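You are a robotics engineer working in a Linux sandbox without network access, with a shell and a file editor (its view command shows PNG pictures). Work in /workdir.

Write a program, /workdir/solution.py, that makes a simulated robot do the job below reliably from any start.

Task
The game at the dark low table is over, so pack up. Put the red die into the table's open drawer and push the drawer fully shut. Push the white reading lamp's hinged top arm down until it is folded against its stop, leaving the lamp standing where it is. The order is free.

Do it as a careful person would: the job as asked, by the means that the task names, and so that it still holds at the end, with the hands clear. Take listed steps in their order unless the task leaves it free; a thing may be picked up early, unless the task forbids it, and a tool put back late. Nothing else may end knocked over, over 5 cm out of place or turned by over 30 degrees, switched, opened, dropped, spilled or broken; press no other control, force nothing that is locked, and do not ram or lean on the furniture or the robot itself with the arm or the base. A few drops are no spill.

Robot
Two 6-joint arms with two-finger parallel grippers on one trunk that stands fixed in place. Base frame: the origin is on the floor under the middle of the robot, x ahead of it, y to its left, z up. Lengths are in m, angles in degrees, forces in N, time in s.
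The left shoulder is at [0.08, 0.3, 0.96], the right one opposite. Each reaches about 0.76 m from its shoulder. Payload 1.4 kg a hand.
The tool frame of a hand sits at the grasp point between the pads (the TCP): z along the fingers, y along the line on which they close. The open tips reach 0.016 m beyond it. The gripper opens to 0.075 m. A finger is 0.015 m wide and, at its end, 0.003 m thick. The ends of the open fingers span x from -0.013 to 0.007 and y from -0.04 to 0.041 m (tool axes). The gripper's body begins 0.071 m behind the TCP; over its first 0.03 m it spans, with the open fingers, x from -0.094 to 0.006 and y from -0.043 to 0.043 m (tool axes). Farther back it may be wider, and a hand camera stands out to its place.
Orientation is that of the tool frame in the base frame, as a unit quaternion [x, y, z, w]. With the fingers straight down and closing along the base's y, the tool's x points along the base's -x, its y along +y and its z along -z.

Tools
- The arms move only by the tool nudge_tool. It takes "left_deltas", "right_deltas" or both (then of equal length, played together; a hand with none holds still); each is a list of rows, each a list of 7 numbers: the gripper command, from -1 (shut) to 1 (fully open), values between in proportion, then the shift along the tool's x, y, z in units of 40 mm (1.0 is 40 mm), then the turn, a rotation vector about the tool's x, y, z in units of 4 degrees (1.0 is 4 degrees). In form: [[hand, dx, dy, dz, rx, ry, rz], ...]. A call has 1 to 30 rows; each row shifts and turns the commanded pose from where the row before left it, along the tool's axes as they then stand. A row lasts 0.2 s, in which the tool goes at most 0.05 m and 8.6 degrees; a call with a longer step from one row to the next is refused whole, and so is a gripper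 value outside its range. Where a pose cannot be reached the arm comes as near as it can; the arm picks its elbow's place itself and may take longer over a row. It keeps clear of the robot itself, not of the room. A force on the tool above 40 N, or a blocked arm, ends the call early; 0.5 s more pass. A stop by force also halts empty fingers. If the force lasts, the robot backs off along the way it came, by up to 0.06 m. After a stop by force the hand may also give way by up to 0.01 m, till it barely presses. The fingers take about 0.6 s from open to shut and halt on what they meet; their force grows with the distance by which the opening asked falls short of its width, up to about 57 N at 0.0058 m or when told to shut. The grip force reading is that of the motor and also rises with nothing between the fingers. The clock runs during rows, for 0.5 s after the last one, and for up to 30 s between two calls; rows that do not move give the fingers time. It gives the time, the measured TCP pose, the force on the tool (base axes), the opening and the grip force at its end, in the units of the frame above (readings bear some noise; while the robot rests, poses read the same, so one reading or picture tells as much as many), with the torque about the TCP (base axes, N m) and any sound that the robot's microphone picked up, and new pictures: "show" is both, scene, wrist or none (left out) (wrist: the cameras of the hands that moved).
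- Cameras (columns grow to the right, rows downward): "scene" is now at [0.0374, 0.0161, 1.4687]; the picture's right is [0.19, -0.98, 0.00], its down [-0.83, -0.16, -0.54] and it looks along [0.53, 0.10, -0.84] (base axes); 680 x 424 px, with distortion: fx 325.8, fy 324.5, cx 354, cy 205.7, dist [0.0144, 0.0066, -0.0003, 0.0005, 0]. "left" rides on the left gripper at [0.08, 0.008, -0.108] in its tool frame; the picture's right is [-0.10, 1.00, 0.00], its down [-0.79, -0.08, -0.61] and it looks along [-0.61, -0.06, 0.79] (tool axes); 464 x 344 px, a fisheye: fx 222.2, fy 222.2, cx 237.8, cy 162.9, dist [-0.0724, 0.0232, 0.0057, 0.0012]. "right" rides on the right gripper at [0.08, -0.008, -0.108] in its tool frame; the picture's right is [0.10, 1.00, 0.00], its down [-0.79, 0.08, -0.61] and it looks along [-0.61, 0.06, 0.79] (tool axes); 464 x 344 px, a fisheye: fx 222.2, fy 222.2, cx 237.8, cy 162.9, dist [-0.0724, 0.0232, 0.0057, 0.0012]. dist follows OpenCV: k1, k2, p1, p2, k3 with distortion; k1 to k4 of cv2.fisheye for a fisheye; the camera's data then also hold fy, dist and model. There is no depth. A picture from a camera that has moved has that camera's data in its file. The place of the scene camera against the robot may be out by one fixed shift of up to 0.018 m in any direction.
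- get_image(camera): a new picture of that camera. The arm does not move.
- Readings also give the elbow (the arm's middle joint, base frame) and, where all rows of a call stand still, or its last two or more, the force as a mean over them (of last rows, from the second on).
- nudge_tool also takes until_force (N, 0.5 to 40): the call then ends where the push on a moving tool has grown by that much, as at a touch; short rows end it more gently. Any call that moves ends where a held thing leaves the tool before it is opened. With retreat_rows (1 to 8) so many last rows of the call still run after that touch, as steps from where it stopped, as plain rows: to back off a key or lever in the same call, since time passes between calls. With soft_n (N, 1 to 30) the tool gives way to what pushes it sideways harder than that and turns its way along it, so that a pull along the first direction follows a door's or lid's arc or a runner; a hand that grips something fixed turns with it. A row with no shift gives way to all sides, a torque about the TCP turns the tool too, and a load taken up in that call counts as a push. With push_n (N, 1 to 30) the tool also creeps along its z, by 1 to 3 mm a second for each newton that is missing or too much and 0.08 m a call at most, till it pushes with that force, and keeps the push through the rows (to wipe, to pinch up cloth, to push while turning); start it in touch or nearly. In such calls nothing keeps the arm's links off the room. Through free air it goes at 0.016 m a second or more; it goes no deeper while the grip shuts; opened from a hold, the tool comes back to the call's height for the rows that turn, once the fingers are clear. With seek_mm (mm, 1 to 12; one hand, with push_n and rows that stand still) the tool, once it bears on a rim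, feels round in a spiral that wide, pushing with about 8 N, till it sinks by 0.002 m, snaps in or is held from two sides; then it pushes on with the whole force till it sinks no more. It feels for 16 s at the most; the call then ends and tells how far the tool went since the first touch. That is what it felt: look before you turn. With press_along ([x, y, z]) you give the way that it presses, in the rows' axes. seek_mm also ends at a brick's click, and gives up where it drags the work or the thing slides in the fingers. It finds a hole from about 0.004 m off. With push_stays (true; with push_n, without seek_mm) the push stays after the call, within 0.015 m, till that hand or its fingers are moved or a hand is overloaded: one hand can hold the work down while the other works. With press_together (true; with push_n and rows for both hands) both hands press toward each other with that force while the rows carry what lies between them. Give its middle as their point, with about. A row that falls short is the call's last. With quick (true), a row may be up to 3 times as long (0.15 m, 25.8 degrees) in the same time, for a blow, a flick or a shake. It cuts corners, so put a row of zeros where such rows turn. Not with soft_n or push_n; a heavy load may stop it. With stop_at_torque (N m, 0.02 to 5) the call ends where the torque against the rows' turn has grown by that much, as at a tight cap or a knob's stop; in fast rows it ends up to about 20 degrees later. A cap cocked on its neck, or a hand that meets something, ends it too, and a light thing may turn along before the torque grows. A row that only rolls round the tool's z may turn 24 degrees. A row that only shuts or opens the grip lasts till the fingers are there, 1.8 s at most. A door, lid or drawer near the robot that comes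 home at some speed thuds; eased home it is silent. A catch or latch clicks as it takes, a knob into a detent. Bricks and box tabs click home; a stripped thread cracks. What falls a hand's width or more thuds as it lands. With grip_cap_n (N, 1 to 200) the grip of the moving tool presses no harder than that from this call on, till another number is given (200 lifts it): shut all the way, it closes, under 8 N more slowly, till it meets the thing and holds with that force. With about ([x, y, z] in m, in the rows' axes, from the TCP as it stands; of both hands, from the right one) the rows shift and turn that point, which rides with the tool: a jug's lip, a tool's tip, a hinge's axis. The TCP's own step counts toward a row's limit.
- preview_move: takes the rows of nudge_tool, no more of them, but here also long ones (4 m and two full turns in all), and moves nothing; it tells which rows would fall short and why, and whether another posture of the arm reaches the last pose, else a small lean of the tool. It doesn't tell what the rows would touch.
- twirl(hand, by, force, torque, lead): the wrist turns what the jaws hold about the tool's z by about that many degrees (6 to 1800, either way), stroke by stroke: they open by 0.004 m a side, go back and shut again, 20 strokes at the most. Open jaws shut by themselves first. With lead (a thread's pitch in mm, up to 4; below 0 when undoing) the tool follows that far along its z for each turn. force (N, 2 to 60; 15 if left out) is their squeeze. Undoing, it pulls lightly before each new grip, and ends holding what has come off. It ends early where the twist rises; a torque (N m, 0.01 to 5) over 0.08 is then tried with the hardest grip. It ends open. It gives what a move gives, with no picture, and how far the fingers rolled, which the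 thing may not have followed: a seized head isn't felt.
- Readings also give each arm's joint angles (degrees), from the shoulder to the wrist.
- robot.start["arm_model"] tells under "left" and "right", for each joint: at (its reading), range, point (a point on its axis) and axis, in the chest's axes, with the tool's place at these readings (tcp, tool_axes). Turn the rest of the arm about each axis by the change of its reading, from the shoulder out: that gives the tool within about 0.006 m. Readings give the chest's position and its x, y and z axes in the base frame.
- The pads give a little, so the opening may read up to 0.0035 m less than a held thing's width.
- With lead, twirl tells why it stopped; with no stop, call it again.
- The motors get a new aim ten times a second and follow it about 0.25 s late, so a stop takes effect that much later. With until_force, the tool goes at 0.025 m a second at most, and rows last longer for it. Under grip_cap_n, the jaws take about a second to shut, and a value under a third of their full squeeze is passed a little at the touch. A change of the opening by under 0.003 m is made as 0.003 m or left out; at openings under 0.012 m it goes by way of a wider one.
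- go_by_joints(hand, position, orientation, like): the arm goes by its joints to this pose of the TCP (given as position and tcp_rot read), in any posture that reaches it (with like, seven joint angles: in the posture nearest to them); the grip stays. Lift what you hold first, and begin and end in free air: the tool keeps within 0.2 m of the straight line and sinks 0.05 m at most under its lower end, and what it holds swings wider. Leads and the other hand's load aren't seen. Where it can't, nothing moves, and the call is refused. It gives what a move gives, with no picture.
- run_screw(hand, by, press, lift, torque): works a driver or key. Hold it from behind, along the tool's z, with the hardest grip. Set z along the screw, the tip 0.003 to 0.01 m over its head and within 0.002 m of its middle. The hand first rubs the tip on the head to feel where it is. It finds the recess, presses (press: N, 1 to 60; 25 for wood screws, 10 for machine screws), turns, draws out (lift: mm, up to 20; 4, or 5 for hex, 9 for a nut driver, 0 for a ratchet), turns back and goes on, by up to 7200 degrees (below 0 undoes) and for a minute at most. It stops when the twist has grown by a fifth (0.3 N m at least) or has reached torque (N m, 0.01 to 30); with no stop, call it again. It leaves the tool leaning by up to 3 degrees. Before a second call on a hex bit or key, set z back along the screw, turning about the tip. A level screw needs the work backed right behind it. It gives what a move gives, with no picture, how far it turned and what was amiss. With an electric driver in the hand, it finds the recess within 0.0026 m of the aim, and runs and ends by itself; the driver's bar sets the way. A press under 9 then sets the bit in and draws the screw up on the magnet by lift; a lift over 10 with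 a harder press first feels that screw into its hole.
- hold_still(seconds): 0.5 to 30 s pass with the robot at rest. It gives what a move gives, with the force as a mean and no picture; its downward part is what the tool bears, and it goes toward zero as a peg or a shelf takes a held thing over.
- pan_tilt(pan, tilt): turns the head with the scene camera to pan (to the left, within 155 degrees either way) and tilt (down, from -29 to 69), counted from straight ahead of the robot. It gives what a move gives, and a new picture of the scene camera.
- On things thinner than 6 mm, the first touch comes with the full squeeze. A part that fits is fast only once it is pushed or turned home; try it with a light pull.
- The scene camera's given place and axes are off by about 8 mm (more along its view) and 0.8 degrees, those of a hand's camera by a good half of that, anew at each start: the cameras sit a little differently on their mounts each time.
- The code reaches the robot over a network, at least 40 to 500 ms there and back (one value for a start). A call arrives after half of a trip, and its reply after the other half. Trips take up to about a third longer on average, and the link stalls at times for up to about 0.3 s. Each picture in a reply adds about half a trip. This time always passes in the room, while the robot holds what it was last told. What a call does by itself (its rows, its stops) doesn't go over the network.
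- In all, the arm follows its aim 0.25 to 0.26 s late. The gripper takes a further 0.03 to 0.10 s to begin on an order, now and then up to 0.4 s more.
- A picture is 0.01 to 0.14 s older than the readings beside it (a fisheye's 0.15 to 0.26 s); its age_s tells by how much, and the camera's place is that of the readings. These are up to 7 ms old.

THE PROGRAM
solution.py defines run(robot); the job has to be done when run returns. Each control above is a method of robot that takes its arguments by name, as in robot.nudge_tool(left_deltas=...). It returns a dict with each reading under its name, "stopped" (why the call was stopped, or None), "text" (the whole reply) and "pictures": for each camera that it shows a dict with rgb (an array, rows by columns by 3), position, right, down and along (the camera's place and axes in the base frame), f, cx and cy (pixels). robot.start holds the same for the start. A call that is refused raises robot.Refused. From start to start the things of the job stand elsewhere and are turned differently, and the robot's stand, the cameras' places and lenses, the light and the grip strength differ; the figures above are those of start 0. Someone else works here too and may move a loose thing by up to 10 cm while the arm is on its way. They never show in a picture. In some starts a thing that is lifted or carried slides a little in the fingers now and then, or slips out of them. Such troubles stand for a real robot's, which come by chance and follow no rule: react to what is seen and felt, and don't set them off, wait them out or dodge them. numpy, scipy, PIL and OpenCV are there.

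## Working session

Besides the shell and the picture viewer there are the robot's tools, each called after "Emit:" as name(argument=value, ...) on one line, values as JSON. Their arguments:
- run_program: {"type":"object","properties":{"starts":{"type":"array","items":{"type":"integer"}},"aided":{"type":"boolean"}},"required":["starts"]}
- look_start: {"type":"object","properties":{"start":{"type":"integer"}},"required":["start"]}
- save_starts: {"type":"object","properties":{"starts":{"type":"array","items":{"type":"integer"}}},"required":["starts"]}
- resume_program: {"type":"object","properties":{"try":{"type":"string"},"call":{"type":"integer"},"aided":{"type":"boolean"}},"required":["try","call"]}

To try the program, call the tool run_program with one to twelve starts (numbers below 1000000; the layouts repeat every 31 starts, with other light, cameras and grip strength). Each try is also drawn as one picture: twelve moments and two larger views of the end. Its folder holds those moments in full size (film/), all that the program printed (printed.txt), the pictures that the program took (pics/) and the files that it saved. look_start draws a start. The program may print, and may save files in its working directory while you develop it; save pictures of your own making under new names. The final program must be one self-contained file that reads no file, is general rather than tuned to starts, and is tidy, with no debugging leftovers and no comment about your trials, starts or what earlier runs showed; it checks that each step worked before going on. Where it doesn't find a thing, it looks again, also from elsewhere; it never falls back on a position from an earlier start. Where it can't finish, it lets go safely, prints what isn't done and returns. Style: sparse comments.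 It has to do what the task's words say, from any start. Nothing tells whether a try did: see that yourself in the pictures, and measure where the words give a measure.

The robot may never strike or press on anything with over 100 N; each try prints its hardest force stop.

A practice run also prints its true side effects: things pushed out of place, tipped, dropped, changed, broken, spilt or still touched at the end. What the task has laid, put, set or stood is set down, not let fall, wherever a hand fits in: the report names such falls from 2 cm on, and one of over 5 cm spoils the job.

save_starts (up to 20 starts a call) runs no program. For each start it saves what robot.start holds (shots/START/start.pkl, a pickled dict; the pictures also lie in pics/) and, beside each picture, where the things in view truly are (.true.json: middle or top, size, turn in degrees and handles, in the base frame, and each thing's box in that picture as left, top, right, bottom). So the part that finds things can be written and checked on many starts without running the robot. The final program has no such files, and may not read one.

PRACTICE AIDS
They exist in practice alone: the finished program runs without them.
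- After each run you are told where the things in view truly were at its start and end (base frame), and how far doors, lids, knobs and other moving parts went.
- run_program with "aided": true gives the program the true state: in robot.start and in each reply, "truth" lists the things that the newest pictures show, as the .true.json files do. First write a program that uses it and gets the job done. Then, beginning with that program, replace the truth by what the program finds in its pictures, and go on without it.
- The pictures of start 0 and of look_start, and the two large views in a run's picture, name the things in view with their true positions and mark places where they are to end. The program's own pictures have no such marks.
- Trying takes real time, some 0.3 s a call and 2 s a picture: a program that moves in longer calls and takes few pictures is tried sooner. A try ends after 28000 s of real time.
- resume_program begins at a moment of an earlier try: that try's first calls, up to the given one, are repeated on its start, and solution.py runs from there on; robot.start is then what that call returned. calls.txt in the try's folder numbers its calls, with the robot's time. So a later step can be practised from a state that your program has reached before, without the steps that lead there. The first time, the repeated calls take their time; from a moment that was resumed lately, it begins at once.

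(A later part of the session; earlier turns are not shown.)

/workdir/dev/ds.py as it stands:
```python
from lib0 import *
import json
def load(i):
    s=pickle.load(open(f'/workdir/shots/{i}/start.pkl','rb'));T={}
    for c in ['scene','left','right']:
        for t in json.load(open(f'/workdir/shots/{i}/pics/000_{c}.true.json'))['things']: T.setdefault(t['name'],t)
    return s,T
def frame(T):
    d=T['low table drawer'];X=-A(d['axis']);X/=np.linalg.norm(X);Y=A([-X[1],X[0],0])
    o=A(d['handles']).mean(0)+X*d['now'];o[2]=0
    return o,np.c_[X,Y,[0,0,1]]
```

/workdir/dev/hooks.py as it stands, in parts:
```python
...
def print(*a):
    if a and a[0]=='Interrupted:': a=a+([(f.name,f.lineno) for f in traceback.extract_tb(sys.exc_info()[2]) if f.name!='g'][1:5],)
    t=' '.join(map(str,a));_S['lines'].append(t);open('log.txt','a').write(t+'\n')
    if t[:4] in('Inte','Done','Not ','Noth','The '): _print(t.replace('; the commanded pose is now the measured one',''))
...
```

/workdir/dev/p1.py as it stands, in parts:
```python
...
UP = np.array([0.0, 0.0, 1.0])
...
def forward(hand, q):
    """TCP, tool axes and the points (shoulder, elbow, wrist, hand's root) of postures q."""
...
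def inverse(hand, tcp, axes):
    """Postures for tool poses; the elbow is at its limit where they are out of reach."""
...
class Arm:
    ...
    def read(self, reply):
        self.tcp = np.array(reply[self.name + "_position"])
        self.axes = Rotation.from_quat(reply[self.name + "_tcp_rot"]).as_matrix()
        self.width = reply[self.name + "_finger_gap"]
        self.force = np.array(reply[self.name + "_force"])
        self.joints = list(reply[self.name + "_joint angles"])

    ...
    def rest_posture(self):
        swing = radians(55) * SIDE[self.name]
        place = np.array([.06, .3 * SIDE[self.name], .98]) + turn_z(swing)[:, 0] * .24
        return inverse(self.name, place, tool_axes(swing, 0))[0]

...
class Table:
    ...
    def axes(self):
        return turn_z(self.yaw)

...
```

```bash
cd /workdir; cat runs/056_start38/fold.txt | tail -22 | cut -c1-220; echo; grep -n "" runs/056_start38/calls.txt | tail -32 | cut -c1-420
```

```text
now 11.7 tq 1.58 load [4.0, -8.0] asked 68 [-7, 7, -68] after 58 J [51, 37, 44] w 33 r 176 F [-9.0, 2.0, 6.0] None 
now 15.0 tq 1.62 load [4.0, -8.0] asked 68 [-7, 6, -67] after 58 J [52, 36, 43] w 33 r 176 F [-3.0, -1.0, 9.0] None 
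now 18.3 tq 1.65 load [5.0, -8.0] asked 68 [-6, 7, -68] after 57 J [53, 36, 43] w 33 r 177 F [-2.0, -2.0, 8.0] None 
now 22.1 tq 1.67 load [5.0, -8.0] asked 68 [-6, 7, -67] after 57 J [55, 36, 42] w 33 r 177 F [-7.0, 0.0, 8.0] None 
now 26.0 tq 1.67 load [5.0, -8.0] asked 68 [-6, 7, -68] after 57 J [57, 34, 41] w 33 r 178 F [-12.0, 1.0, 6.0] None 
now 30.4 tq 1.65 load [5.0, -8.0] asked 68 [-6, 8, -68] after 60 J [58, 36, 38] w 33 r 179 F [-6.0, -1.0, 8.0] None 
now 34.0 tq 1.67 load [5.0, -9.0] asked 71 [-7, 8, -71] after 61 J [60, 34, 37] w 34 r 180 F [-15.0, 3.0, 6.0] None 
now 38.6 tq 1.64 load [4.0, -9.0] asked 74 [-9, 8, -73] after 66 J [61, 36, 33] w 34 r 180 F [0.0, -2.0, 9.0] None 
now 42.9 tq 1.62 load [4.0, -9.0] asked 80 [-13, 10, -79] after 73 J [62, 36, 30] w 33 r 181 F [-8.0, 0.0, 9.0] None 
now 46.5 tq 1.64 load [4.0, -10.0] asked 88 [-18, 11, -86] after 83 J [64, 36, 27] w 33 r 182 F [-2.0, 0.0, 11.0] None 
now 50.3 tq 1.65 load [5.0, -9.0] asked 84 [-14, 11, -83] after 79 J [65, 37, 23] w 33 r 182 F [-7.0, 2.0, 8.0] None 
now 54.3 tq 1.66 load [5.0, -10.0] asked 88 [-16, 11, -86] after 84 J [67, 36, 20] w 33 r 183 F [-14.0, 2.0, 7.0] None 
now 58.3 tq 1.65 load [6.0, -10.0] asked 88 [-20, 12, -85] after 86 J [68, 37, 14] w 33 r 182 F [6.0, -2.0, 10.0] None 
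now 63.5 tq 1.14 load [3.0, -8.0] asked 87 [-32, 10, -81] after 82 J [65, 40, 14] w 33 r 179 F [-1.0, 0.0, 7.0] None 
now 64.3 tq 1.10 load [3.0, -8.0] asked 85 [-18, 10, -83] after 82 J [66, 41, 11] w 33 r 180 F [-16.0, 4.0, 9.0] None 
now 66.8 tq 1.18 load [4.0, -8.0] asked 82 [-15, 10, -80] after 80 J [68, 42, 6] w 33 r 180 F [-16.0, 3.0, 9.0] None 
now 69.9 tq 1.22 load [5.0, -8.0] asked 80 [-13, 11, -79] after 79 J [70, 40, 2] w 33 r 179 F [-11.0, 2.0, 9.0] None 
now 73.3 tq 1.26 load [6.0, -8.0] asked 81 [-11, 11, -80] after 79 J [72, 41, -4] w 33 r 179 F [-4.0, -0.0, 8.0] None 
now 76.8 tq 1.28 load [6.0, -7.0] asked 74 [-7, 11, -73] after 72 J [74, 41, -11] w 33 r 179 F [-15.0, 2.0, 8.0] None 
now 80.0 tq 1.32 load [7.0, -7.0] asked 78 [-6, 12, -77] after 77 J [78, 40, -20] w 33 r 179 F [-17.0, 4.0, 8.0] None 
now 83.7 tq 1.34 load [7.0, -6.0] asked 76 [-3, 11, -76] after 77 J [83, 32, -22] w 33 r 178 F [-10.0, 1.0, 8.0] None 
now 87.4 tq 1.36 load [7.0, -6.0] asked 79 [-9, 13, -78] after 106 J [89, 19, -20] w 33 r 151 F [-4.0, -1.0, 8.0] true 85.5 -0.8 [-1, 0, 0] 

64:64 95.8 s nudge_tool
65:65 96.6 s nudge_tool
66:66 97.4 s nudge_tool
67:67 98.2 s nudge_tool
68:68 99.0 s nudge_tool
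69:69 101.4 s nudge_tool
70:70 102.2 s nudge_tool
71:71 104.6 s nudge_tool
72:72 106.0 s nudge_tool
73:73 107.2 s nudge_tool
74:74 108.2 s nudge_tool
75:75 109.4 s nudge_tool
76:76 110.8 s nudge_tool
77:77 112.2 s nudge_tool
78:78 113.6 s nudge_tool
79:79 115.2 s nudge_tool
80:80 115.2 s get_image
81:81 116.6 s nudge_tool
82:82 117.3 s nudge_tool
83:83 118.3 s nudge_tool
84:84 119.6 s nudge_tool
85:85 121.2 s nudge_tool
86:86 122.0 s nudge_tool
87:87 122.8 s nudge_tool
88:88 123.8 s nudge_tool
89:89 124.8 s nudge_tool
90:90 125.5 s nudge_tool
91:91 126.6 s nudge_tool
92:92 127.5 s nudge_tool
93:93 128.6 s nudge_tool
94:94 129.6 s nudge_tool
95:95 130.6 s nudge_tool
```

View /workdir/runs/056_start38/film.png

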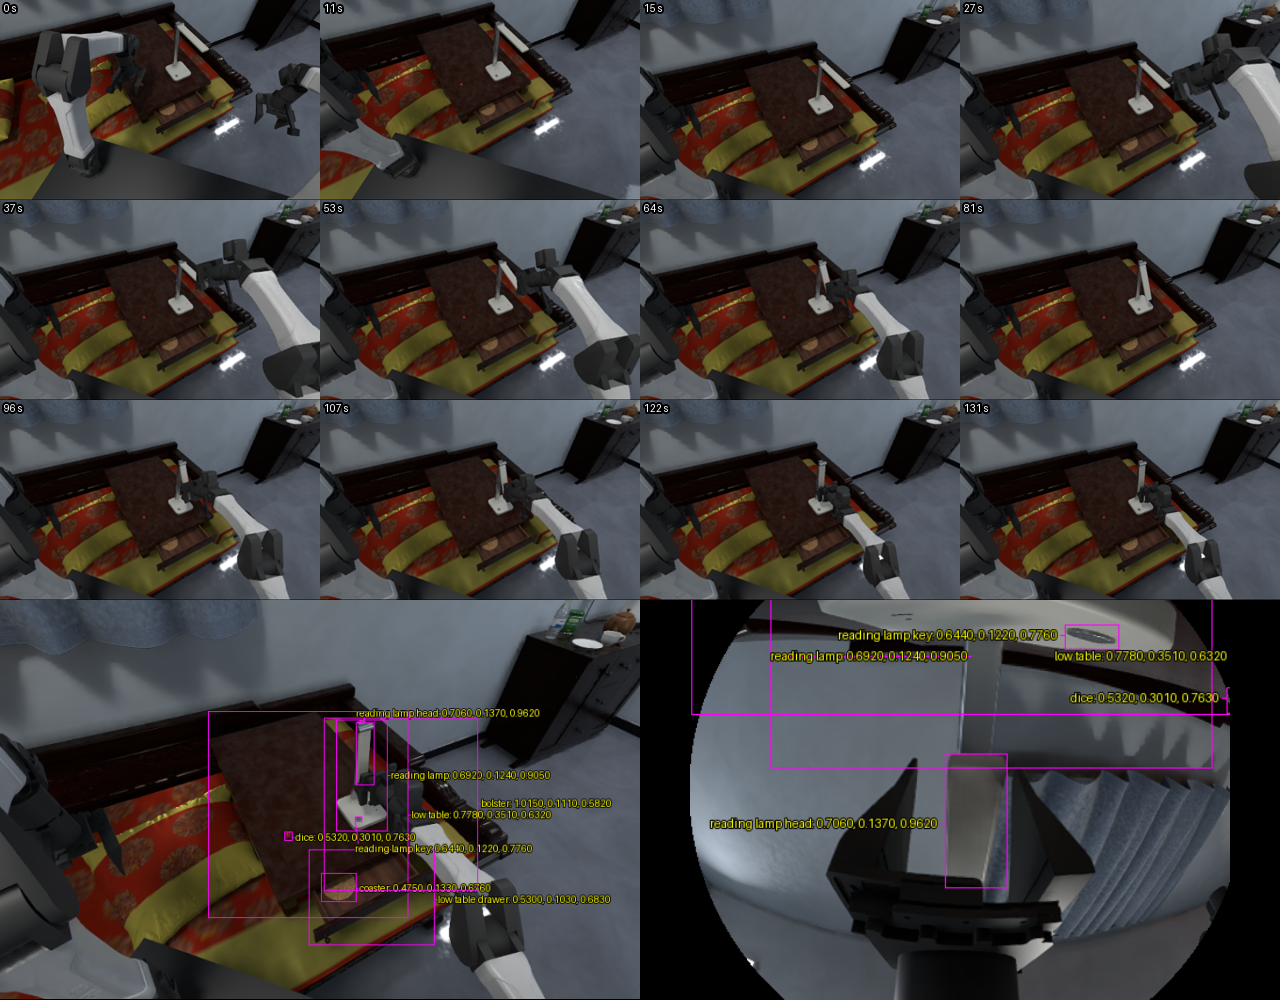

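```bash
cd /workdir/dev; cat > xr.py <<'EOF'


def run(robot):
    arm = Arm(robot, "right")
    m = robot.start.get("arm_model")
    if m: print([ (j["range"]) for j in m["right"]["joints"]] if "joints" in m["right"] else m["right"])
    def st(tag, reply=None):
        print(tag, "J", np.round(arm.joints, 1).tolist(), "tcp", arm.tcp.round(3).tolist(), "q", np.degrees(inverse("right", arm.tcp, arm.axes)[0]).round(1).tolist(), "F", arm.force.tolist(), "w", arm.width)
    st("start")
    print(robot.start["text"][:900])
    r = robot.nudge_tool(right_deltas=[[1, 0, 0, -0.3, 0, 0, 0]] * 4)
    arm.read(r); st("back"); print(r["text"][:900])
    r = robot.nudge_tool(right_deltas=[[1, 0, 0, -0.3, 0, 0, 0]] * 4)
    arm.read(r); st("back"); print(r["text"][:400])
EOF
cat p1.py xr.py > ../solution.py
```

```text
(no output)
```

Emit:
resume_program(try="056_start38", call=85)

```text
start 38: the program ran to its end; ended at 123 s after 2 calls; force stops 1, the hardest at 40 N; side effects: none; picture: runs/057_start38/film.png
truly, at the start (base frame, m): dice middle [0.532, 0.301, 0.763], turned 162.0 degrees; inside of the low table drawer top [0.553, 0.126, 0.673], turned -45.0 degrees; low table drawer middle [0.53, 0.103, 0.683], slid to 0.12 (shut 0.0, open 0.22); reading lamp head middle [0.651, 0.083, 1.047], turned to -0.0 degrees (shut -86.0, open 0.0); coaster middle [0.475, 0.133, 0.676], turned -45.0 degrees; reading lamp key middle [0.645, 0.122, 0.776], slid to -0.0 (shut 0.0, open 0.001); reading lamp middle [0.693, 0.125, 0.905], turned -45.0 degrees; low table middle [0.778, 0.351, 0.632], turned -45.0 degrees
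truly, at the end (base frame, m): dice middle [0.532, 0.301, 0.763], turned 162.0 degrees; low table drawer middle [0.53, 0.103, 0.683], slid to 0.12 (shut 0.0, open 0.22); reading lamp head middle [0.706, 0.137, 0.962], turned to -85.7 degrees (shut -86.0, open 0.0); reading lamp middle [0.692, 0.124, 0.905], turned -46.0 degrees; reading lamp key middle [0.644, 0.122, 0.776], slid to -0.0 (shut 0.0, open 0.001); low table middle [0.778, 0.351, 0.632], turned -45.0 degrees; coaster middle [0.475, 0.133, 0.676], turned -45.0 degrees; bolster middle [1.015, 0.111, 0.582]
truly, parts that move: low table drawer slides from 0 (shut) to 220 (open) mm: 120 at the start, 120 to 120 on the way, 120 at the end; reading lamp head turns from -86 (shut) to 0 (open) degrees: -0 at the start, -85.7 to -0 on the way, -85.7 at the end; reading lamp key slides from 0 (shut) to 1 (open) mm: -0 at the start, -0 to -0 on the way, -0 at the end
.2] w 0.0585
t: 121.2
left_position: [0.1974, 0.497, 0.9802]
left_tcp_rot: [-0.462, 0.887, -0.001, 0.001]
left_force: [-0.2, -0.5, 0.0]
left_torque: [0.01, -0.01, -0.06]
left_finger_gap: 0.075
left_grasp_force: 0.0
left_joint angles: [-55.1, 2.6, 0.0, 101.9, 75.5, 89.9, -0.1]
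left_elbow: [0.0779, 0.326, 1.224]
right_position: [0.6947, 0.1313, 0.8752]
right_tcp_rot: [-0.278, 0.66, 0.259, 0.648]
right_force: [-2.8, -2.0, 2.2]
right_torque: [0.05, -0.05, -0.01]
right_finger_gap: 0.0585
right_grasp_force: 0.1
right_joint angles: [31.4, 100.4, 0.0, 0.4, -9.3, 76.8, -1.3]
right_elbow: [0.2991, -0.154, 0.9118]
right hand out of reach, approached as far as the arm can: row 2 (row 2: joint 3 at its end (1 is at the shoulder); short by 0.005 m and 0.0 degrees)
right joints allow a turn about the tool's z of: [20.0, 0.0]
chest position: [0.0001, 0.0001, 0.9602]
chest axes: [[1.0, 0.0, 0.0], [0.0, 1.0, 0.0], [0.
back J [31.4, 100.6, 0.0, 1.1, -9.1, 76.8, -1.3] tcp [0.694, 0.131, 0.866] q [31.4, 1.9, 13.0, -8.6, 13.3, -1.3] F [-2.4, -2.6, 1.3] w 0.0745
t: 122.5
left_position: [0.1974, 0.497, 0.9802]
left_tcp_rot: [-0.462, 0.887, -0.001, 0.001]
left_force: [0.5, -0.5, -0.7]
left_torque: [0.06, -0.01, -0.02]
left_finger_gap: 0.075
left_grasp_force: 0.0
left_joint angles: [-55.1, 2.6, 0.0, 101.9, 75.5, 89.9, -0.1]
left_elbow: [0.0779, 0.326, 1.224]
right_position: [0.6937, 0.1311, 0.8662]
right_tcp_rot: [-0.279, 0.666, 0.259, 0.641]
right_force: [-2.4, -2.6, 1.3]
right_torque: [0.11, -0.06, 0.02]
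right_finger_gap: 0.0745
right_grasp_force: 0.0
right_joint angles: [31.4, 100.6, 0.0, 1.1, -9.1, 76.8, -1.3]
right_elbow: [0.298, -0.1542, 0.9119]
right hand out of reach, approached as far as the arm can: row 1 (row 1: joint 3 at its end (1 is at the shoulder); short by 0.012 m and 0.0 degrees)
right joints allow a turn about the tool's z of: [20.0, 0.0]
chest position: [0.0001, 0.0001, 0.9602]
chest axes: [[1.0, 0.0, 0.0], [0.0, 1.0, 0.0], [0.
back J [31.4, 100.6, 0.0, 1.3, -9.1, 76.8, -1.3] tcp [0.694, 0.131, 0.865] q [31.4, 1.7, 12.7, -8.3, 13.3, -1.3] F [-3.6, -2.2, 1.1] w 0.0745
t: 123.2
left_position: [0.1974, 0.497, 0.9802]
left_tcp_rot: [-0.462, 0.887, -0.001, 0.001]
left_force: [-0.2, -0.2, -0.9]
left_torque: [0.01, 0.0, 0.04]
left_finger_gap: 0.075
left_grasp_force: 0.0
left_joint angles: [-55.1, 2.6, 0.0, 101.9, 75.5, 89.9, -0.1]
left_elbow: [0.0779, 0.326, 1.224]
right_position: [0.6936, 0.1312, 0.8652]
right_tcp_rot: [-0.279, 0.667, 0.259, 0.64]
right_force: [-3.6
```

```bash
cd /workdir/dev; cat > xr.py <<'EOF'


def run(robot):
    arm = Arm(robot, "right")
    def st(tag):
        print(tag, "J", np.round(arm.joints, 1).tolist(), "tcp", arm.tcp.round(3).tolist(), "q", np.degrees(inverse("right", arm.tcp, arm.axes)[0]).round(1).tolist(), "F", arm.force.tolist(), "w", arm.width)
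    st("start")
    goal = arm.tcp - 0.05 * arm.axes[:, 2]
    like = list(arm.joints); like[3] = 50
    r = robot.go_by_joints(hand="right", position=goal.tolist(), orientation=Rotation.from_matrix(arm.axes).as_quat().tolist(), like=like)
    arm.read(r); st("joints"); print(r["stopped"], r["text"][-300:])
    r = robot.nudge_tool(right_deltas=[[1, 0, 0, -0.3, 0, 0, 0]] * 4)
    arm.read(r); st("back"); print(r["stopped"], "out of reach" in r["text"])
EOF
cat p1.py xr.py > ../solution.py; cat j3.py; python3 j3.py 2>&1 | tail -40
```

```text
import ds
exec(open('lib.py').read().replace("open('/workdir/dev/p3.py').read()","open('/workdir/dev/p3.py').read().replace('options.append((total, arm, lamp.yaw + aside, hold, angles, tilts[cost.argmin(1)]))','options.append((total,total, aside, shallow, q.reshape(len(angles),-1,6)[-2,cost[-2].argmin()],lack.reshape(len(angles),-1)[-2,cost[-2].argmin()],tilts[cost[-2].argmin()]))')"))
class A:
    def __init__(s,n): s.name=n
seen=set()
for i in range(31):
    s,T=ds.load(i);o,R=ds.frame(T);k=tuple(mm(o[:2]))
    if k in seen: continue
    seen.add(k);t=Table(o[0],o[1],np.arctan2(R[1,0],R[0,0]),.12)
    l=Lamp(t,dict(lamp_x=.184,lamp_y=-.1,lamp_turn=0,angle=FOLDED-radians(1)));out=[]
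    for n in SIDE:
        try: c,a,sh,q,lack,tilt=plan_fold([A(n)],l,FOLDED);out.append('%s %.2f aside %.0f sh %.0f tilt %.0f bend %.0f yaw %.0f lack %.0f'%(n[0],c,np.degrees(a),1e3*sh,np.degrees(tilt),np.degrees(q[2]),np.degrees(q[4]),1e3*lack))
        except Trouble: out.append('-')
    print(i,k,out)
0 (582, -58) ['-', 'r 3.13 aside -17 sh 4 tilt 86 bend 24 yaw 7 lack 0']
1 (511, 13) ['l 3.27 aside -22 sh 0 tilt 70 bend 24 yaw 49 lack 0', 'r 1.99 aside 0 sh 0 tilt 72 bend 25 yaw 18 lack 0']
6 (579, -157) ['-', 'r 2.13 aside 0 sh 0 tilt 65 bend 79 yaw -45 lack 0']
7 (511, 84) ['l 2.79 aside -12 sh 0 tilt 67 bend 26 yaw 51 lack 0', 'r 2.93 aside -8 sh 4 tilt 88 bend 22 yaw 4 lack 0']
8 (470, -152) ['-', 'r 1.65 aside 0 sh 0 tilt 65 bend 91 yaw -6 lack 0']
10 (508, -16) ['l 1.59 aside 0 sh 0 tilt 65 bend 38 yaw 1 lack 0', 'r 2.30 aside 0 sh 0 tilt 65 bend 82 yaw -59 lack 0']
15 (437, -157) ['l 3.17 aside -8 sh 4 tilt 88 bend 20 yaw 5 lack 0', 'r 2.16 aside 0 sh 0 tilt 65 bend 119 yaw -47 lack 0']
18 (511, -58) ['l 6.93 aside -22 sh 4 tilt 88 bend 6 yaw 61 lack 2', 'r 1.86 aside 0 sh 0 tilt 65 bend 33 yaw 23 lack 0']
21 (437, -87) ['l 1.70 aside 0 sh 0 tilt 65 bend 30 yaw 10 lack 0', 'r 2.26 aside 0 sh 0 tilt 65 bend 111 yaw -55 lack 0']
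22 (582, -199) ['-', 'r 2.49 aside -4 sh 0 tilt 77 bend 25 yaw 35 lack 0']
26 (420, -202) ['-', 'r 1.59 aside 0 sh 0 tilt 65 bend 106 yaw 0 lack 0']
27 (508, -228) ['-', 'r 2.04 aside 0 sh 0 tilt 65 bend 102 yaw -37 lack 0']
```

Emit:
resume_program(try="056_start38", call=85)

```text
start 38: the program ran to its end; ended at 125 s after 2 calls; force stops 0; side effects: none; picture: runs/058_start38/film.png
truly, at the start (base frame, m): dice middle [0.532, 0.301, 0.763], turned 162.0 degrees; inside of the low table drawer top [0.553, 0.126, 0.673], turned -45.0 degrees; low table drawer middle [0.53, 0.103, 0.683], slid to 0.12 (shut 0.0, open 0.22); reading lamp head middle [0.651, 0.083, 1.047], turned to -0.0 degrees (shut -86.0, open 0.0); coaster middle [0.475, 0.133, 0.676], turned -45.0 degrees; reading lamp key middle [0.645, 0.122, 0.776], slid to -0.0 (shut 0.0, open 0.001); reading lamp middle [0.693, 0.125, 0.905], turned -45.0 degrees; low table middle [0.778, 0.351, 0.632], turned -45.0 degrees
truly, at the end (base frame, m): dice middle [0.532, 0.301, 0.763], turned 162.0 degrees; low table drawer middle [0.53, 0.103, 0.683], slid to 0.12 (shut 0.0, open 0.22); reading lamp head middle [0.706, 0.137, 0.962], turned to -85.7 degrees (shut -86.0, open 0.0); reading lamp middle [0.692, 0.124, 0.905], turned -46.0 degrees; reading lamp key middle [0.644, 0.122, 0.776], slid to -0.0 (shut 0.0, open 0.001); low table middle [0.778, 0.351, 0.632], turned -45.0 degrees; coaster middle [0.475, 0.133, 0.676], turned -45.0 degrees; bolster middle [1.015, 0.111, 0.582]
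truly, parts that move: low table drawer slides from 0 (shut) to 220 (open) mm: 120 at the start, 120 to 120 on the way, 120 at the end; reading lamp head turns from -86 (shut) to 0 (open) degrees: -0 at the start, -85.7 to -0 on the way, -85.7 at the end; reading lamp key slides from 0 (shut) to 1 (open) mm: -0 at the start, -0 to -0 on the way, -0 at the end
start J [31.4, 100.4, 0.0, 0.4, -9.3, 76.8, -1.3] tcp [0.695, 0.131, 0.875] q [31.4, 2.8, 13.8, -9.5, 13.2, -1.4] F [-2.8, -2.0, 2.2] w 0.0585
joints J [31.2, 99.4, 0.0, 0.3, -10.1, 76.6, -1.4] tcp [0.698, 0.13, 0.892] q [31.2, 3.9, 14.0, -10.5, 13.4, -1.5] F [0.9, 0.0, 3.3] w 0.0585
None : 0.0585
right_grasp_force: 0.0
right_joint angles: [31.2, 99.4, 0.0, 0.3, -10.1, 76.6, -1.4]
right_elbow: [0.3, -0.1552, 0.9169]
chest position: [0.0001, 0.0001, 0.9602]
chest axes: [[1.0, 0.0, 0.0], [0.0, 1.0, 0.0], [0.0, 0.0, 1.0]]
head pan, tilt: [16.8, 46.0]
stops so far: 3, the hardest at 40 N
back J [31.2, 99.2, 0.0, 0.8, -10.7, 76.7, -1.5] tcp [0.698, 0.131, 0.893] q [31.2, 3.4, 13.0, -10.2, 13.4, -1.4] F [-3.5, -1.9, -0.2] w 0.0745
stopped in row 4 (right hand): the arm was blocked; the commanded pose is now the measured one False
```

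```bash
cd /workdir/dev; cat > xr.py <<'EOF'


def run(robot):
    arm = Arm(robot, "right")
    def st(tag, r):
        arm.read(r)
        print(tag, r["t"], "J", np.round(arm.joints, 1).tolist(), "tcp", arm.tcp.round(3).tolist(), "F", arm.force.tolist(), (r["stopped"] or "")[:60], [l[:170] for l in r["text"].split("\n") if ":" not in l[:22] and "joints allow" not in l])
    st("start", robot.start)
    g = 1
    st("fwd", robot.nudge_tool(right_deltas=[[g, 0, 0, 0.15, 0, 0, 0]] * 3))
    st("back", robot.nudge_tool(right_deltas=[[g, 0, 0, -0.3, 0, 0, 0]] * 4))
    st("back", robot.nudge_tool(right_deltas=[[g, 0, 0, -0.3, 0, 0, 0]] * 2))
    q = arm.rest_posture(); tcp, axes, _ = forward("right", q)
    goal = arm.tcp - 0.12 * arm.axes[:, 2] + 0.03 * UP
    like = list(arm.joints); like[3] = 90; like[1] = 55; like[4] = -40
    try:
        st("joints", robot.go_by_joints(hand="right", position=goal.tolist(), orientation=Rotation.from_matrix(arm.axes).as_quat().tolist(), like=like))
    except robot.Refused as e: print("refused", e)
EOF
cat p1.py xr.py > ../solution.py
```

```text
(no output)
```

Emit:
resume_program(try="056_start38", call=85)

```text
start 38: the program ran to its end; ended at 126 s after 4 calls; force stops 0; side effects: none; picture: runs/059_start38/film.png
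truly, at the start (base frame, m): dice middle [0.532, 0.301, 0.763], turned 162.0 degrees; inside of the low table drawer top [0.553, 0.126, 0.673], turned -45.0 degrees; low table drawer middle [0.53, 0.103, 0.683], slid to 0.12 (shut 0.0, open 0.22); reading lamp head middle [0.651, 0.083, 1.047], turned to -0.0 degrees (shut -86.0, open 0.0); coaster middle [0.475, 0.133, 0.676], turned -45.0 degrees; reading lamp key middle [0.645, 0.122, 0.776], slid to -0.0 (shut 0.0, open 0.001); reading lamp middle [0.693, 0.125, 0.905], turned -45.0 degrees; low table middle [0.778, 0.351, 0.632], turned -45.0 degrees
truly, at the end (base frame, m): dice middle [0.532, 0.301, 0.763], turned 162.0 degrees; low table drawer middle [0.53, 0.103, 0.683], slid to 0.12 (shut 0.0, open 0.22); reading lamp head middle [0.706, 0.137, 0.962], turned to -85.7 degrees (shut -86.0, open 0.0); reading lamp middle [0.692, 0.124, 0.905], turned -46.0 degrees; reading lamp key middle [0.644, 0.122, 0.776], slid to -0.0 (shut 0.0, open 0.001); low table middle [0.778, 0.351, 0.632], turned -45.0 degrees; coaster middle [0.475, 0.133, 0.676], turned -45.0 degrees; bolster middle [1.015, 0.111, 0.582]
truly, parts that move: low table drawer slides from 0 (shut) to 220 (open) mm: 120 at the start, 120 to 120 on the way, 120 at the end; reading lamp head turns from -86 (shut) to 0 (open) degrees: -0 at the start, -85.7 to -0 on the way, -85.7 at the end; reading lamp key slides from 0 (shut) to 1 (open) mm: -0 at the start, -0 to -0 on the way, -0 at the end
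start 121.2 J [31.4, 100.4, 0.0, 0.4, -9.3, 76.8, -1.3] tcp [0.695, 0.131, 0.875] F [-2.8, -2.0, 2.2] stopped in row 3 (right hand): the arm was blocked; the comm ['right hand out of reach, approached as far as the arm can: row 2 (row 2: joint 3 at its end (1 is at the shoulder); short by 0.005 m and 0.0 degrees)', 'stopped in row 3 (right hand): the arm was blocked; the commanded pose is now the measured one']
fwd 122.5 J [31.5, 95.5, 0.0, 11.4, -14.8, 76.8, -1.3] tcp [0.696, 0.133, 0.869] F [1.2, -0.5, 1.7]  ['right hand out of reach, approached as far as the arm can: row 1 (row 1: the arm is stretched; short by 0.003 m and 0.0 degrees)']
back 123.8 J [31.4, 101.1, 0.0, 0.2, -8.1, 76.7, -1.3] tcp [0.693, 0.13, 0.863] F [-4.9, -2.9, 1.1]  []
back 124.8 J [31.4, 101.1, 0.0, 0.2, -8.1, 76.7, -1.3] tcp [0.693, 0.13, 0.863] F [-5.3, -2.8, 1.0]  []
joints 125.8 J [31.4, 101.1, 0.0, 0.3, -8.1, 76.7, -1.3] tcp [0.693, 0.13, 0.863] F [-5.4, -3.1, 1.2]  []
```

```bash
cd /workdir; for r in 054_start193 054_start224 055_start193 055_start224 055_start38 056_start193 056_start224 056_start7 055_start228 056_start228 055_start104; do echo == $r; awk '$2>82' runs/$r/fold.txt | cut -c1-190 | sed 's/load.*after/../' ; grep -c Interr runs/$r/log.txt; done
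```

```text
== 054_start193
now 82.4 tq 1.52 .. 85 J [85, 29, -20] w 33 r 181 F [0.0, -0.0, 6.0] None 
now 86.2 tq 1.53 .. 89 J [89, 23, -20] w 33 r 179 F [-7.0, 1.0, 6.0] None 
now 87.7 tq 1.66 .. 79 J [90, 21, -19] w 33 r 182 F [-28.0, 6.0, 12.0] None 
now 87.8 tq 1.83 .. 87 J [90, 21, -19] w 33 r 183 F [-34.0, 6.0, 12.0] None 
now 87.8 tq 1.99 .. 82 J [90, 21, -19] w 33 r 182 F [-26.0, 4.0, 10.0] None 
now 87.8 tq 2.16 .. 82 J [90, 21, -20] w 33 r 177 F [-0.0, 0.0, 1.0] None BLOCK
now 85.0 tq 1.07 .. 70 J [81, 37, -25] w 33 r 177 F [-5.0, 1.0, 6.0] None 
now 85.1 tq 1.06 .. 95 J [89, 19, -19] w 33 r 158 F [-7.0, -0.0, 9.0] None 
now 89.2 tq 1.06 .. 54 J [91, 20, -18] w 33 r 186 F [-24.0, 4.0, 9.0] None 
now 88.3 tq 1.21 .. 88 J [90, 20, -18] w 33 r 176 F [-6.0, 0.0, 6.0] None 
now 88.6 tq 1.34 .. 81 J [89, 21, -18] w 33 r 176 F [-26.0, 6.0, 10.0] None 
now 88.5 tq 1.47 .. 74 J [90, 20, -18] w 33 r 177 F [-3.0, -3.0, 6.0] None 
now 88.5 tq 1.61 .. 81 J [90, 20, -18] w 33 r 177 F [3.0, -3.0, 6.0] None 
now 88.6 tq 1.73 .. 94 J [90, 20, -18] w 33 r 171 F [-3.0, -1.0, 7.0] None 
now 88.9 tq 1.84 .. 80 J [90, 20, -18] w 33 r 177 F [2.0, -3.0, 5.0] None 
1
== 054_start224
now 82.3 tq 1.68 .. 85 J [81, 36, -24] w 33 r 173 F [-15.0, 3.0, 9.0] None 
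now 86.3 tq 1.68 .. 98 J [89, 19, -20] w 33 r 152 F [-11.0, 0.0, 10.0] None 
now 85.0 tq 1.17 .. 69 J [81, 37, -22] w 33 r 185 F [5.0, -2.0, 4.0] None 
now 85.2 tq 1.16 .. 100 J [90, 18, -18] w 33 r 159 F [-5.0, 0.0, 7.0] None 
now 89.8 tq 1.13 .. 63 J [90, 21, -19] w 33 r 182 F [-2.0, -0.0, 1.0] None BLOCK
1
== 055_start193
now 84.7 tq 1.63 .. 98 J [90, 19, -20] w 33 r 161 F [-4.0, 0.0, 6.0] None 
now 85.0 tq 1.13 .. 84 J [81, 38, -25] w 33 r 185 F [5.0, -1.0, 5.0] None 
now 85.3 tq 1.12 .. 92 J [89, 21, -18] w 33 r 165 F [-7.0, 2.0, 8.0] None 
0
== 055_start224
now 82.3 tq 1.60 .. 75 J [82, 34, -23] w 33 r 181 F [-12.0, 1.0, 8.0] None 
now 85.8 tq 1.62 .. 82 J [90, 21, -19] w 33 r 178 F [-6.0, -1.0, 7.0] None 
now 85.0 tq 1.14 .. 76 J [79, 37, -21] w 33 r 174 F [13.0, -3.0, 4.0] None 
now 85.2 tq 1.13 .. 89 J [87, 23, -18] w 33 r 168 F [-10.0, 0.0, 9.0] None 
now 89.3 tq 1.12 .. 68 J [89, 20, -18] w 33 r 175 F [3.0, -1.0, 3.0] None 
0
== 055_start38
now 83.1 tq 1.35 .. 88 J [84, 31, -21] w 33 r 184 F [-13.0, 1.0, 9.0] None 
now 86.7 tq 1.37 .. 91 J [89, 20, -19] w 33 r 167 F [-8.0, 1.0, 7.0] None 
0
== 056_start193
now 84.3 tq 1.64 .. 99 J [88, 21, -19] w 33 r 160 F [-6.0, 0.0, 8.0] true 84.5 -0.4 [-2, 0, 1] 
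now 85.0 tq 1.14 .. 71 J [80, 38, -23] w 33 r 180 F [-6.0, 0.0, 6.0] true 84.7 -0.4 [-2, 0, 0] 
now 85.1 tq 1.13 .. 88 J [88, 23, -18] w 33 r 171 F [1.0, -1.0, 6.0] true 84.8 -2.0 [10, 1, 1] 
now 89.4 tq 1.11 .. 79 J [89, 21, -18] w 33 r 179 F [-7.0, 1.0, 7.0] true 84.9 -2.4 [4, 1, 0] 
0
== 056_start224
now 84.5 tq 1.67 .. 83 J [87, 25, -19] w 33 r 179 F [-10.0, 1.0, 7.0] true 85.5 -1.2 [-1, 0, 0] 
now 88.3 tq 1.68 .. 84 J [89, 21, -19] w 33 r 178 F [-6.0, -0.0, 6.0] true 85.5 -1.6 [-3, 0, 0] 
now 89.1 tq 1.79 .. 77 J [90, 21, -19] w 33 r 178 F [-19.0, 3.0, 10.0] true 85.5 -1.6 [-3, 0, 0] 
now 89.1 tq 1.89 .. 79 J [90, 20, -18] w 33 r 181 F [4.0, -1.0, 4.0] true 85.5 -1.6 [-1, 0, 0] 
now 85.0 tq 1.18 .. 72 J [80, 37, -22] w 33 r 181 F [-1.0, -0.0, 3.0] true 85.6 -2.0 [-1, 0, 0] 
now 85.1 tq 1.17 .. 91 J [88, 23, -19] w 33 r 171 F [-10.0, 1.0, 9.0] true 86.0 -2.0 [9, -1, 1] 
now 89.1 tq 1.17 .. 70 J [90, 21, -19] w 33 r 177 F [-2.0, 1.0, 1.0] true 86.0 -2.0 [4, 0, 1] BLOCK
1
== 056_start7
now 84.4 tq 1.03 .. 89 J [86, 26, -20] w 33 r 177 F [-10.0, 2.0, 7.0] true 86.0 0.0 [-1, 0, 0] 
now 88.3 tq 1.03 .. 78 J [89, 21, -19] w 33 r 172 F [-19.0, 3.0, 9.0] true 85.9 -0.4 [-4, 0, 1] 
now 85.0 tq 0.72 .. 84 J [80, 38, -24] w 33 r 179 F [12.0, -3.0, 3.0] true 86.0 -0.4 [-2, -1, 0] 
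now 85.1 tq 0.71 .. 96 J [88, 22, -19] w 33 r 161 F [-4.0, -1.0, 7.0] true 86.0 -0.4 [10, 0, 1] 
now 89.6 tq 0.69 .. 63 J [89, 21, -18] w 33 r 174 F [-8.0, -0.0, 6.0] true 86.0 -0.4 [7, 0, 1] 
now 89.2 tq 0.81 .. 70 J [89, 22, -18] w 33 r 179 F [-23.0, 4.0, 8.0] true 86.0 -0.4 [6, 0, 1] 
now 89.0 tq 0.93 .. 80 J [89, 21, -18] w 33 r 179 F [-21.0, 3.0, 9.0] true 86.0 -0.4 [6, 0, 1] 
now 89.0 tq 1.03 .. 73 J [90, 21, -18] w 33 r 178 F [-5.0, -0.0, 6.0] true 86.0 -0.4 [6, 0, 1] 
0
== 055_start228
now 82.4 tq 1.36 .. 75 J [89, 26, -20] w 35 r 185 F [3.0, -4.0, 4.0] None 
now 85.9 tq 1.39 .. 78 J [91, 22, -19] w 35 r 186 F [-4.0, -1.0, 7.0] None 
now 86.7 tq 1.55 .. 75 J [92, 20, -19] w 35 r 186 F [-4.0, -2.0, 6.0] None 
now 87.1 tq 1.75 .. 89 J [92, 21, -20] w 35 r 184 F [8.0, -4.0, -0.0] None BLOCK
now 87.1 tq 1.95 .. 72 J [90, 24, -20] w 34 r 185 F [-5.0, -1.0, 5.0] None 
now 86.9 tq 1.96 .. 74 J [90, 23, -20] w 34 r 186 F [-2.0, -3.0, 5.0] None 
now 86.9 tq 2.17 .. 74 J [91, 22, -19] w 34 r 186 F [-2.0, -5.0, 5.0] None 
now 87.2 tq 2.36 .. 74 J [90, 24, -21] w 34 r 185 F [-4.0, -3.0, 4.0] None 
now 87.2 tq 2.56 .. 80 J [91, 23, -21] w 34 r 186 F [-7.0, -1.0, 6.0] None 
now 87.4 tq 2.75 .. 83 J [92, 21, -21] w 34 r 184 F [9.0, -4.0, 0.0] None BLOCK
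now 84.3 tq 1.37 .. 73 J [82, 38, -25] w 34 r 177 F [-6.0, -0.0, 6.0] None 
now 84.3 tq 1.37 .. 57 J [92, 20, -16] w 34 r 203 F [-8.0, 0.0, 7.0] None 
now 87.2 tq 1.43 .. 106 J [92, 22, -22] w 34 r 175 F [4.0, -1.0, -2.0] None BLOCK
now 88.4 tq 1.57 .. 69 J [91, 21, -19] w 34 r 177 F [-3.0, -1.0, 5.0] None 
now 85.0 tq 1.10 .. 88 J [82, 37, -24] w 33 r 176 F [6.0, -2.0, 1.0] None BLOCK
now 85.2 tq 1.09 .. 69 J [82, 38, -25] w 33 r 179 F [-8.0, 1.0, 7.0] None 
now 85.2 tq 1.08 .. 68 J [92, 20, -16] w 33 r 187 F [-6.0, 2.0, 6.0] None 
1
== 056_start228
now 82.3 tq 1.37 .. 77 J [86, 31, -23] w 35 r 184 F [-9.0, 1.0, 9.0] None 
now 85.8 tq 1.40 .. 71 J [94, 19, -18] w 35 r 196 F [6.0, -4.0, -0.0] true 82.8 -2.0 [-2, 1, 0] BLOCK
now 87.5 tq 1.52 .. 85 J [88, 29, -23] w 34 r 186 F [-13.0, 3.0, 8.0] true 83.0 -2.8 [-3, 2, 0] 
now 86.8 tq 1.55 .. 75 J [92, 21, -20] w 34 r 187 F [9.0, -4.0, -0.0] true 83.7 -3.7 [-5, 2, 0] BLOCK
now 87.9 tq 1.71 .. 73 J [89, 26, -21] w 34 r 183 F [1.0, -5.0, 2.0] true 83.9 -4.5 [-4, 4, 0] 
now 87.7 tq 1.72 .. 65 J [90, 23, -19] w 34 r 184 F [1.0, -4.0, 3.0] true 84.0 -4.5 [-4, 4, 0] 
now 88.1 tq 1.87 .. 71 J [90, 24, -20] w 34 r 184 F [-1.0, -5.0, 3.0] true 84.0 -4.5 [-5, 5, 0] 
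now 88.1 tq 2.02 .. 69 J [91, 22, -19] w 34 r 184 F [1.0, -5.0, 3.0] true 84.2 -5.3 [-4, 4, 0] 
now 88.4 tq 2.16 .. 67 J [90, 24, -21] w 34 r 184 F [-2.0, -5.0, 3.0] true 84.2 -5.3 [-5, 5, 0] 
now 88.4 tq 2.30 .. 71 J [91, 22, -19] w 34 r 184 F [-2.0, -4.0, 5.0] true 84.3 -5.3 [-4, 6, 0] 
now 88.5 tq 2.43 .. 70 J [91, 22, -19] w 34 r 184 F [-0.0, -6.0, 3.0] true 84.3 -5.3 [-4, 6, 0] 
now 88.6 tq 2.55 .. 72 J [91, 22, -19] w 34 r 184 F [-4.0, -4.0, 4.0] true 84.4 -5.3 [-2, 7, 0] 
now 85.0 tq 1.20 .. 73 J [81, 39, -22] w 33 r 179 F [-6.0, 0.0, 6.0] true 84.4 -6.1 [-5, 8, 0] 
now 84.8 tq 1.21 .. 87 J [88, 26, -21] w 33 r 175 F [9.0, -4.0, -2.0] true 84.5 -6.1 [18, 6, 1] BLOCK
now 89.0 tq 1.20 .. 70 J [87, 28, -21] w 33 r 176 F [-10.0, 2.0, 7.0] true 84.6 -7.3 [16, 7, 1] 
now 88.7 tq 1.22 .. 73 J [90, 22, -19] w 33 r 176 F [-1.0, -2.0, 5.0] true 84.7 -7.3 [19, 6, 1] 
now 89.7 tq 1.29 .. 79 J [90, 23, -21] w 33 r 174 F [7.0, -3.0, -1.0] true 84.7 -8.1 [17, 6, 1] BLOCK
now 90.0 tq 1.38 .. 69 J [90, 24, -21] w 33 r 177 F [-8.0, 1.0, 7.0] true 84.8 -8.1 [15, 7, 1] 
now 89.6 tq 1.40 .. 70 J [90, 23, -20] w 33 r 177 F [-5.0, -1.0, 6.0] true 84.8 -8.1 [15, 6, 1] 
now 89.8 tq 1.49 .. 65 J [90, 24, -21] w 33 r 176 F [-0.0, -3.0, 3.0] true 84.8 -8.1 [15, 7, 1] 
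now 89.8 tq 1.60 .. 68 J [90, 22, -20] w 33 r 178 F [-6.0, -1.0, 6.0] true 84.9 -8.6 [17, 6, 1] 
now 89.9 tq 1.70 .. 76 J [90, 24, -22] w 33 r 175 F [2.0, -1.0, 1.0] true 84.9 -8.9 [14, 6, 1] BLOCK
now 89.9 tq 1.80 .. 62 J [91, 22, -19] w 33 r 174 F [2.0, -4.0, 3.0] true 84.9 -8.9 [13, 7, 1] 
0
== 055_start104
now 84.7 tq 1.35 .. 64 J [92, 20, -19] w 34 r 186 F [4.0, -2.0, -1.0] None BLOCK
now 87.3 tq 1.42 .. 72 J [90, 24, -19] w 34 r 179 F [9.0, -6.0, 2.0] None 
now 87.2 tq 1.43 .. 76 J [90, 22, -19] w 34 r 179 F [10.0, -4.0, 0.0] None BLOCK
now 87.3 tq 1.62 .. 64 J [88, 26, -21] w 34 r 178 F [-7.0, -0.0, 5.0] None 
now 87.0 tq 1.64 .. 65 J [90, 24, -20] w 34 r 180 F [-11.0, 1.0, 7.0] None 
now 87.4 tq 1.83 .. 67 J [90, 23, -20] w 34 r 179 F [-3.0, -2.0, 4.0] None 
now 87.7 tq 2.00 .. 65 J [90, 25, -21] w 34 r 180 F [-14.0, 1.0, 8.0] None 
now 87.7 tq 2.17 .. 66 J [89, 25, -22] w 34 r 179 F [-11.0, 1.0, 6.0] None 
now 87.7 tq 2.35 .. 67 J [90, 24, -21] w 34 r 178 F [-3.0, -5.0, 4.0] None 
now 88.0 tq 2.51 .. 66 J [90, 24, -22] w 34 r 178 F [-5.0, -4.0, 3.0] None 
now 85.0 tq 1.15 .. 71 J [81, 38, -23] w 34 r 178 F [-1.0, -0.0, 5.0] None 
now 84.9 tq 1.15 .. 77 J [91, 22, -19] w 34 r 183 F [6.0, -2.0, -2.0] None BLOCK
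now 88.9 tq 1.15 .. 84 J [88, 26, -21] w 34 r 176 F [8.0, -2.0, -1.0] None BLOCK
now 88.7 tq 1.16 .. 66 J [87, 28, -21] w 34 r 179 F [-10.0, 1.0, 6.0] None 
now 88.0 tq 1.20 .. 72 J [91, 22, -21] w 34 r 178 F [6.0, -2.0, -4.0] None BLOCK
0
```

```bash
cd /workdir/dev; cat > xr.py <<'EOF'


def run(robot):
    arm = Arm(robot, "right")
    r = robot.start
    print(r["t"], "J", np.round(arm.joints, 1).tolist(), "tcp", arm.tcp.round(3).tolist(), "F", arm.force.tolist(), arm.width, (r["stopped"] or "")[:260], [l[:170] for l in r["text"].split("\n") if ":" not in l[:22] and "joints allow" not in l])
EOF
cat p1.py xr.py > ../solution.py
```

```text
(no output)
```

Emit:
resume_program(try="056_start38", call=81)

```text
start 38: the program ran to its end; ended at 117 s after 0 calls; force stops 1, the hardest at 40 N; side effects: lamp head is still touched; picture: runs/060_start38/film.png
truly, at the start (base frame, m): dice middle [0.532, 0.301, 0.763], turned 162.0 degrees; inside of the low table drawer top [0.553, 0.126, 0.673], turned -45.0 degrees; low table drawer middle [0.53, 0.103, 0.683], slid to 0.12 (shut 0.0, open 0.22); reading lamp head middle [0.651, 0.083, 1.047], turned to -0.0 degrees (shut -86.0, open 0.0); coaster middle [0.475, 0.133, 0.676], turned -45.0 degrees; reading lamp key middle [0.645, 0.122, 0.776], slid to -0.0 (shut 0.0, open 0.001); reading lamp middle [0.693, 0.125, 0.905], turned -45.0 degrees; low table middle [0.778, 0.351, 0.632], turned -45.0 degrees
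truly, at the end (base frame, m): dice middle [0.532, 0.301, 0.763], turned 162.0 degrees; low table drawer middle [0.53, 0.103, 0.683], slid to 0.12 (shut 0.0, open 0.22); reading lamp head middle [0.706, 0.137, 0.962], turned to -85.6 degrees (shut -86.0, open 0.0); reading lamp middle [0.692, 0.124, 0.905], turned -46.0 degrees; reading lamp key middle [0.644, 0.122, 0.776], slid to -0.0 (shut 0.0, open 0.001); low table middle [0.778, 0.351, 0.632], turned -45.0 degrees; coaster middle [0.475, 0.133, 0.676], turned -45.0 degrees; bolster middle [1.015, 0.111, 0.582]
truly, parts that move: low table drawer slides from 0 (shut) to 220 (open) mm: 120 at the start, 120 to 120 on the way, 120 at the end; reading lamp head turns from -86 (shut) to 0 (open) degrees: -0 at the start, -85.6 to -0 on the way, -85.6 at the end; reading lamp key slides from 0 (shut) to 1 (open) mm: -0 at the start, -0 to -0 on the way, -0 at the end
116.6 J [31.4, 95.2, 0.0, 15.9, -16.3, 76.9, -1.3] tcp [0.693, 0.13, 0.84] F [-12.6, -8.0, 8.5] 0.0338 stopped in row 2 (right hand): the force on the tool passed its limit at 40 N (the readings are from after the stop); the commanded pose is now the measured one ['stopped in row 2 (right hand): the force on the tool passed its limit at 40 N (the readings are from after the stop); the commanded pose is now the measured one']
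```

Emit:
resume_program(try="056_start38", call=82)

```text
start 38: the program ran to its end; ended at 117 s after 0 calls; force stops 1, the hardest at 40 N; side effects: lamp head is still touched; picture: runs/061_start38/film.png
truly, at the start (base frame, m): dice middle [0.532, 0.301, 0.763], turned 162.0 degrees; inside of the low table drawer top [0.553, 0.126, 0.673], turned -45.0 degrees; low table drawer middle [0.53, 0.103, 0.683], slid to 0.12 (shut 0.0, open 0.22); reading lamp head middle [0.651, 0.083, 1.047], turned to -0.0 degrees (shut -86.0, open 0.0); coaster middle [0.475, 0.133, 0.676], turned -45.0 degrees; reading lamp key middle [0.645, 0.122, 0.776], slid to -0.0 (shut 0.0, open 0.001); reading lamp middle [0.693, 0.125, 0.905], turned -45.0 degrees; low table middle [0.778, 0.351, 0.632], turned -45.0 degrees
truly, at the end (base frame, m): dice middle [0.532, 0.301, 0.763], turned 162.0 degrees; low table drawer middle [0.53, 0.103, 0.683], slid to 0.12 (shut 0.0, open 0.22); reading lamp head middle [0.706, 0.138, 0.962], turned to -85.6 degrees (shut -86.0, open 0.0); reading lamp middle [0.692, 0.124, 0.905], turned -46.0 degrees; reading lamp key middle [0.644, 0.122, 0.776], slid to -0.0 (shut 0.0, open 0.001); low table middle [0.778, 0.351, 0.632], turned -45.0 degrees; coaster middle [0.475, 0.133, 0.676], turned -45.0 degrees; bolster middle [1.015, 0.111, 0.582]
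truly, parts that move: low table drawer slides from 0 (shut) to 220 (open) mm: 120 at the start, 120 to 120 on the way, 120 at the end; reading lamp head turns from -86 (shut) to 0 (open) degrees: -0 at the start, -85.6 to -0 on the way, -85.6 at the end; reading lamp key slides from 0 (shut) to 1 (open) mm: -0 at the start, -0 to -0 on the way, -0 at the end
117.3 J [31.5, 99.7, 0.0, 11.5, -12.0, 76.8, -1.3] tcp [0.686, 0.127, 0.801] F [1.5, 0.7, 0.6] 0.0335  []
```

```bash
cd /workdir/dev; cat p1.py p2a.py p2b.py p3.py p4.py > /tmp/now.py; diff ../solution_v2.bak /tmp/now.py; cat ed.py; cat lib.py | head -30
```

```text
786c786,787
< HOLD_AT, HALFWAY, BEYOND = 0.176, radians(60), radians(4)
---
> HOLD_AT, HALFWAY, NEARLY, BEYOND = 0.176, radians(60), radians(8), radians(4)
> STIFF = 1.4  # N m
802a804
>     stretching = 4 if lamp.angle > end - NEARLY else 1.2
813c815
<             cost = tilt + 1.2 * np.maximum(radians(24) - q[:, 2], 0) + 0.5 * abs(q[:, 4]) + 150 * lack
---
>             cost = tilt + stretching * np.maximum(radians(24) - q[:, 2], 0) + 0.5 * abs(q[:, 4]) + 150 * lack
951c953
<         self.over_drawer = self.home = False
---
>         self.laboured = self.over_drawer = self.home = False
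1000a1003,1004
>         # A stiff hinge or a stretched arm can leave less of a gap than shows, so these get a finishing push.
>         folded &= not self.laboured or self.pushed_from > FOLDED - NEARLY
1057c1061,1063
<             if now > end or torque >= 3.0 or (now > FOLDED - radians(5) and torque > sliding + 0.9):
---
>             stretched = now > FOLDED + radians(2) and inverse(arm.name, arm.tcp, arm.axes)[0, 2] < radians(8)
>             self.laboured = stretched or self.hinge > STIFF
>             if now > end or stretched or torque >= 3.0 or (now > FOLDED - radians(5) and torque > sliding + 0.9):
1111c1117
<             axes = plan_pick(arm, die, self.table, self.lamp, turn)[1]
---
>             planned, axes = die, cheapest([plan_pick(arm, die, self.table, self.lamp, turn)])[0]
1115a1122,1123
>         if np.linalg.norm(die - planned) > 0.015:
>             raise Trouble("the die is not where it was")
def sub(f,a,b):
    s=open(f).read();assert s.count(a)==1,(f,a,s.count(a));open(f,'w').write(s.replace(a,b))
import pickle,sys,glob,numpy as np,cv2
exec(open('/workdir/dev/p1.py').read()+open('/workdir/dev/p2a.py').read()+open('/workdir/dev/p2b.py').read()+open('/workdir/dev/p3.py').read())
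class FA:
    def __init__(s,a): s.name,s.tcp,s.axes,s.width=a
def load(f):
    d=pickle.load(open(f,'rb'));d['pic']=list(d['pics'].values())[0];d['view']=View(d['pic'],d['arm'] and FA(d['arm']));return d
def est(d):
    e=d['est'];x,y,yaw,out=e['table'];p,turn,ang=e['lamp']
    return {**dict(x=x,y=y,yaw=yaw,out=out,lamp_x=p[0],lamp_y=p[1],lamp_turn=turn,angle=ang),**(e['mount'] or {})}
def mm(v): return (np.array(v)*1000).round().astype(int).tolist()
def shades(view,blur):
    logs=np.log(cv2.GaussianBlur(view.rgb,(0,0),blur)+2)
    grey=np.median(logs[(np.ptp(logs,axis=2)<0.4)&(logs.min(2)>3.2)],0)
    return (logs-grey)@[[1,1,0],[0,-1,1],[0,0,-1]]
def scores(view,colour,scene,spots):
    frames, red = view.frames(scene), likeness(view, *colour)
    seen = moved(frames["table"], spots)
    pixels, size = view.pixels(seen)[:, None], view.picture["f"] * DIE / np.linalg.norm(seen, axis=1)
    ring = size[:, None, None] * turn_z(radians(np.arange(0, 360, 30)))[:, :2, 0]
    a,b=view.sample(red, pixels + 0.25 * ring).mean(1),np.quantile(view.sample(red, pixels + 1.2 * ring), .7, 1)
    ok=view.within(pixels[:, 0]) & ~hidden(frames, seen, TABLE + LAMP + DRAWER[:1], 1)
    return a,b,ok,pixels[:,0],ring
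```

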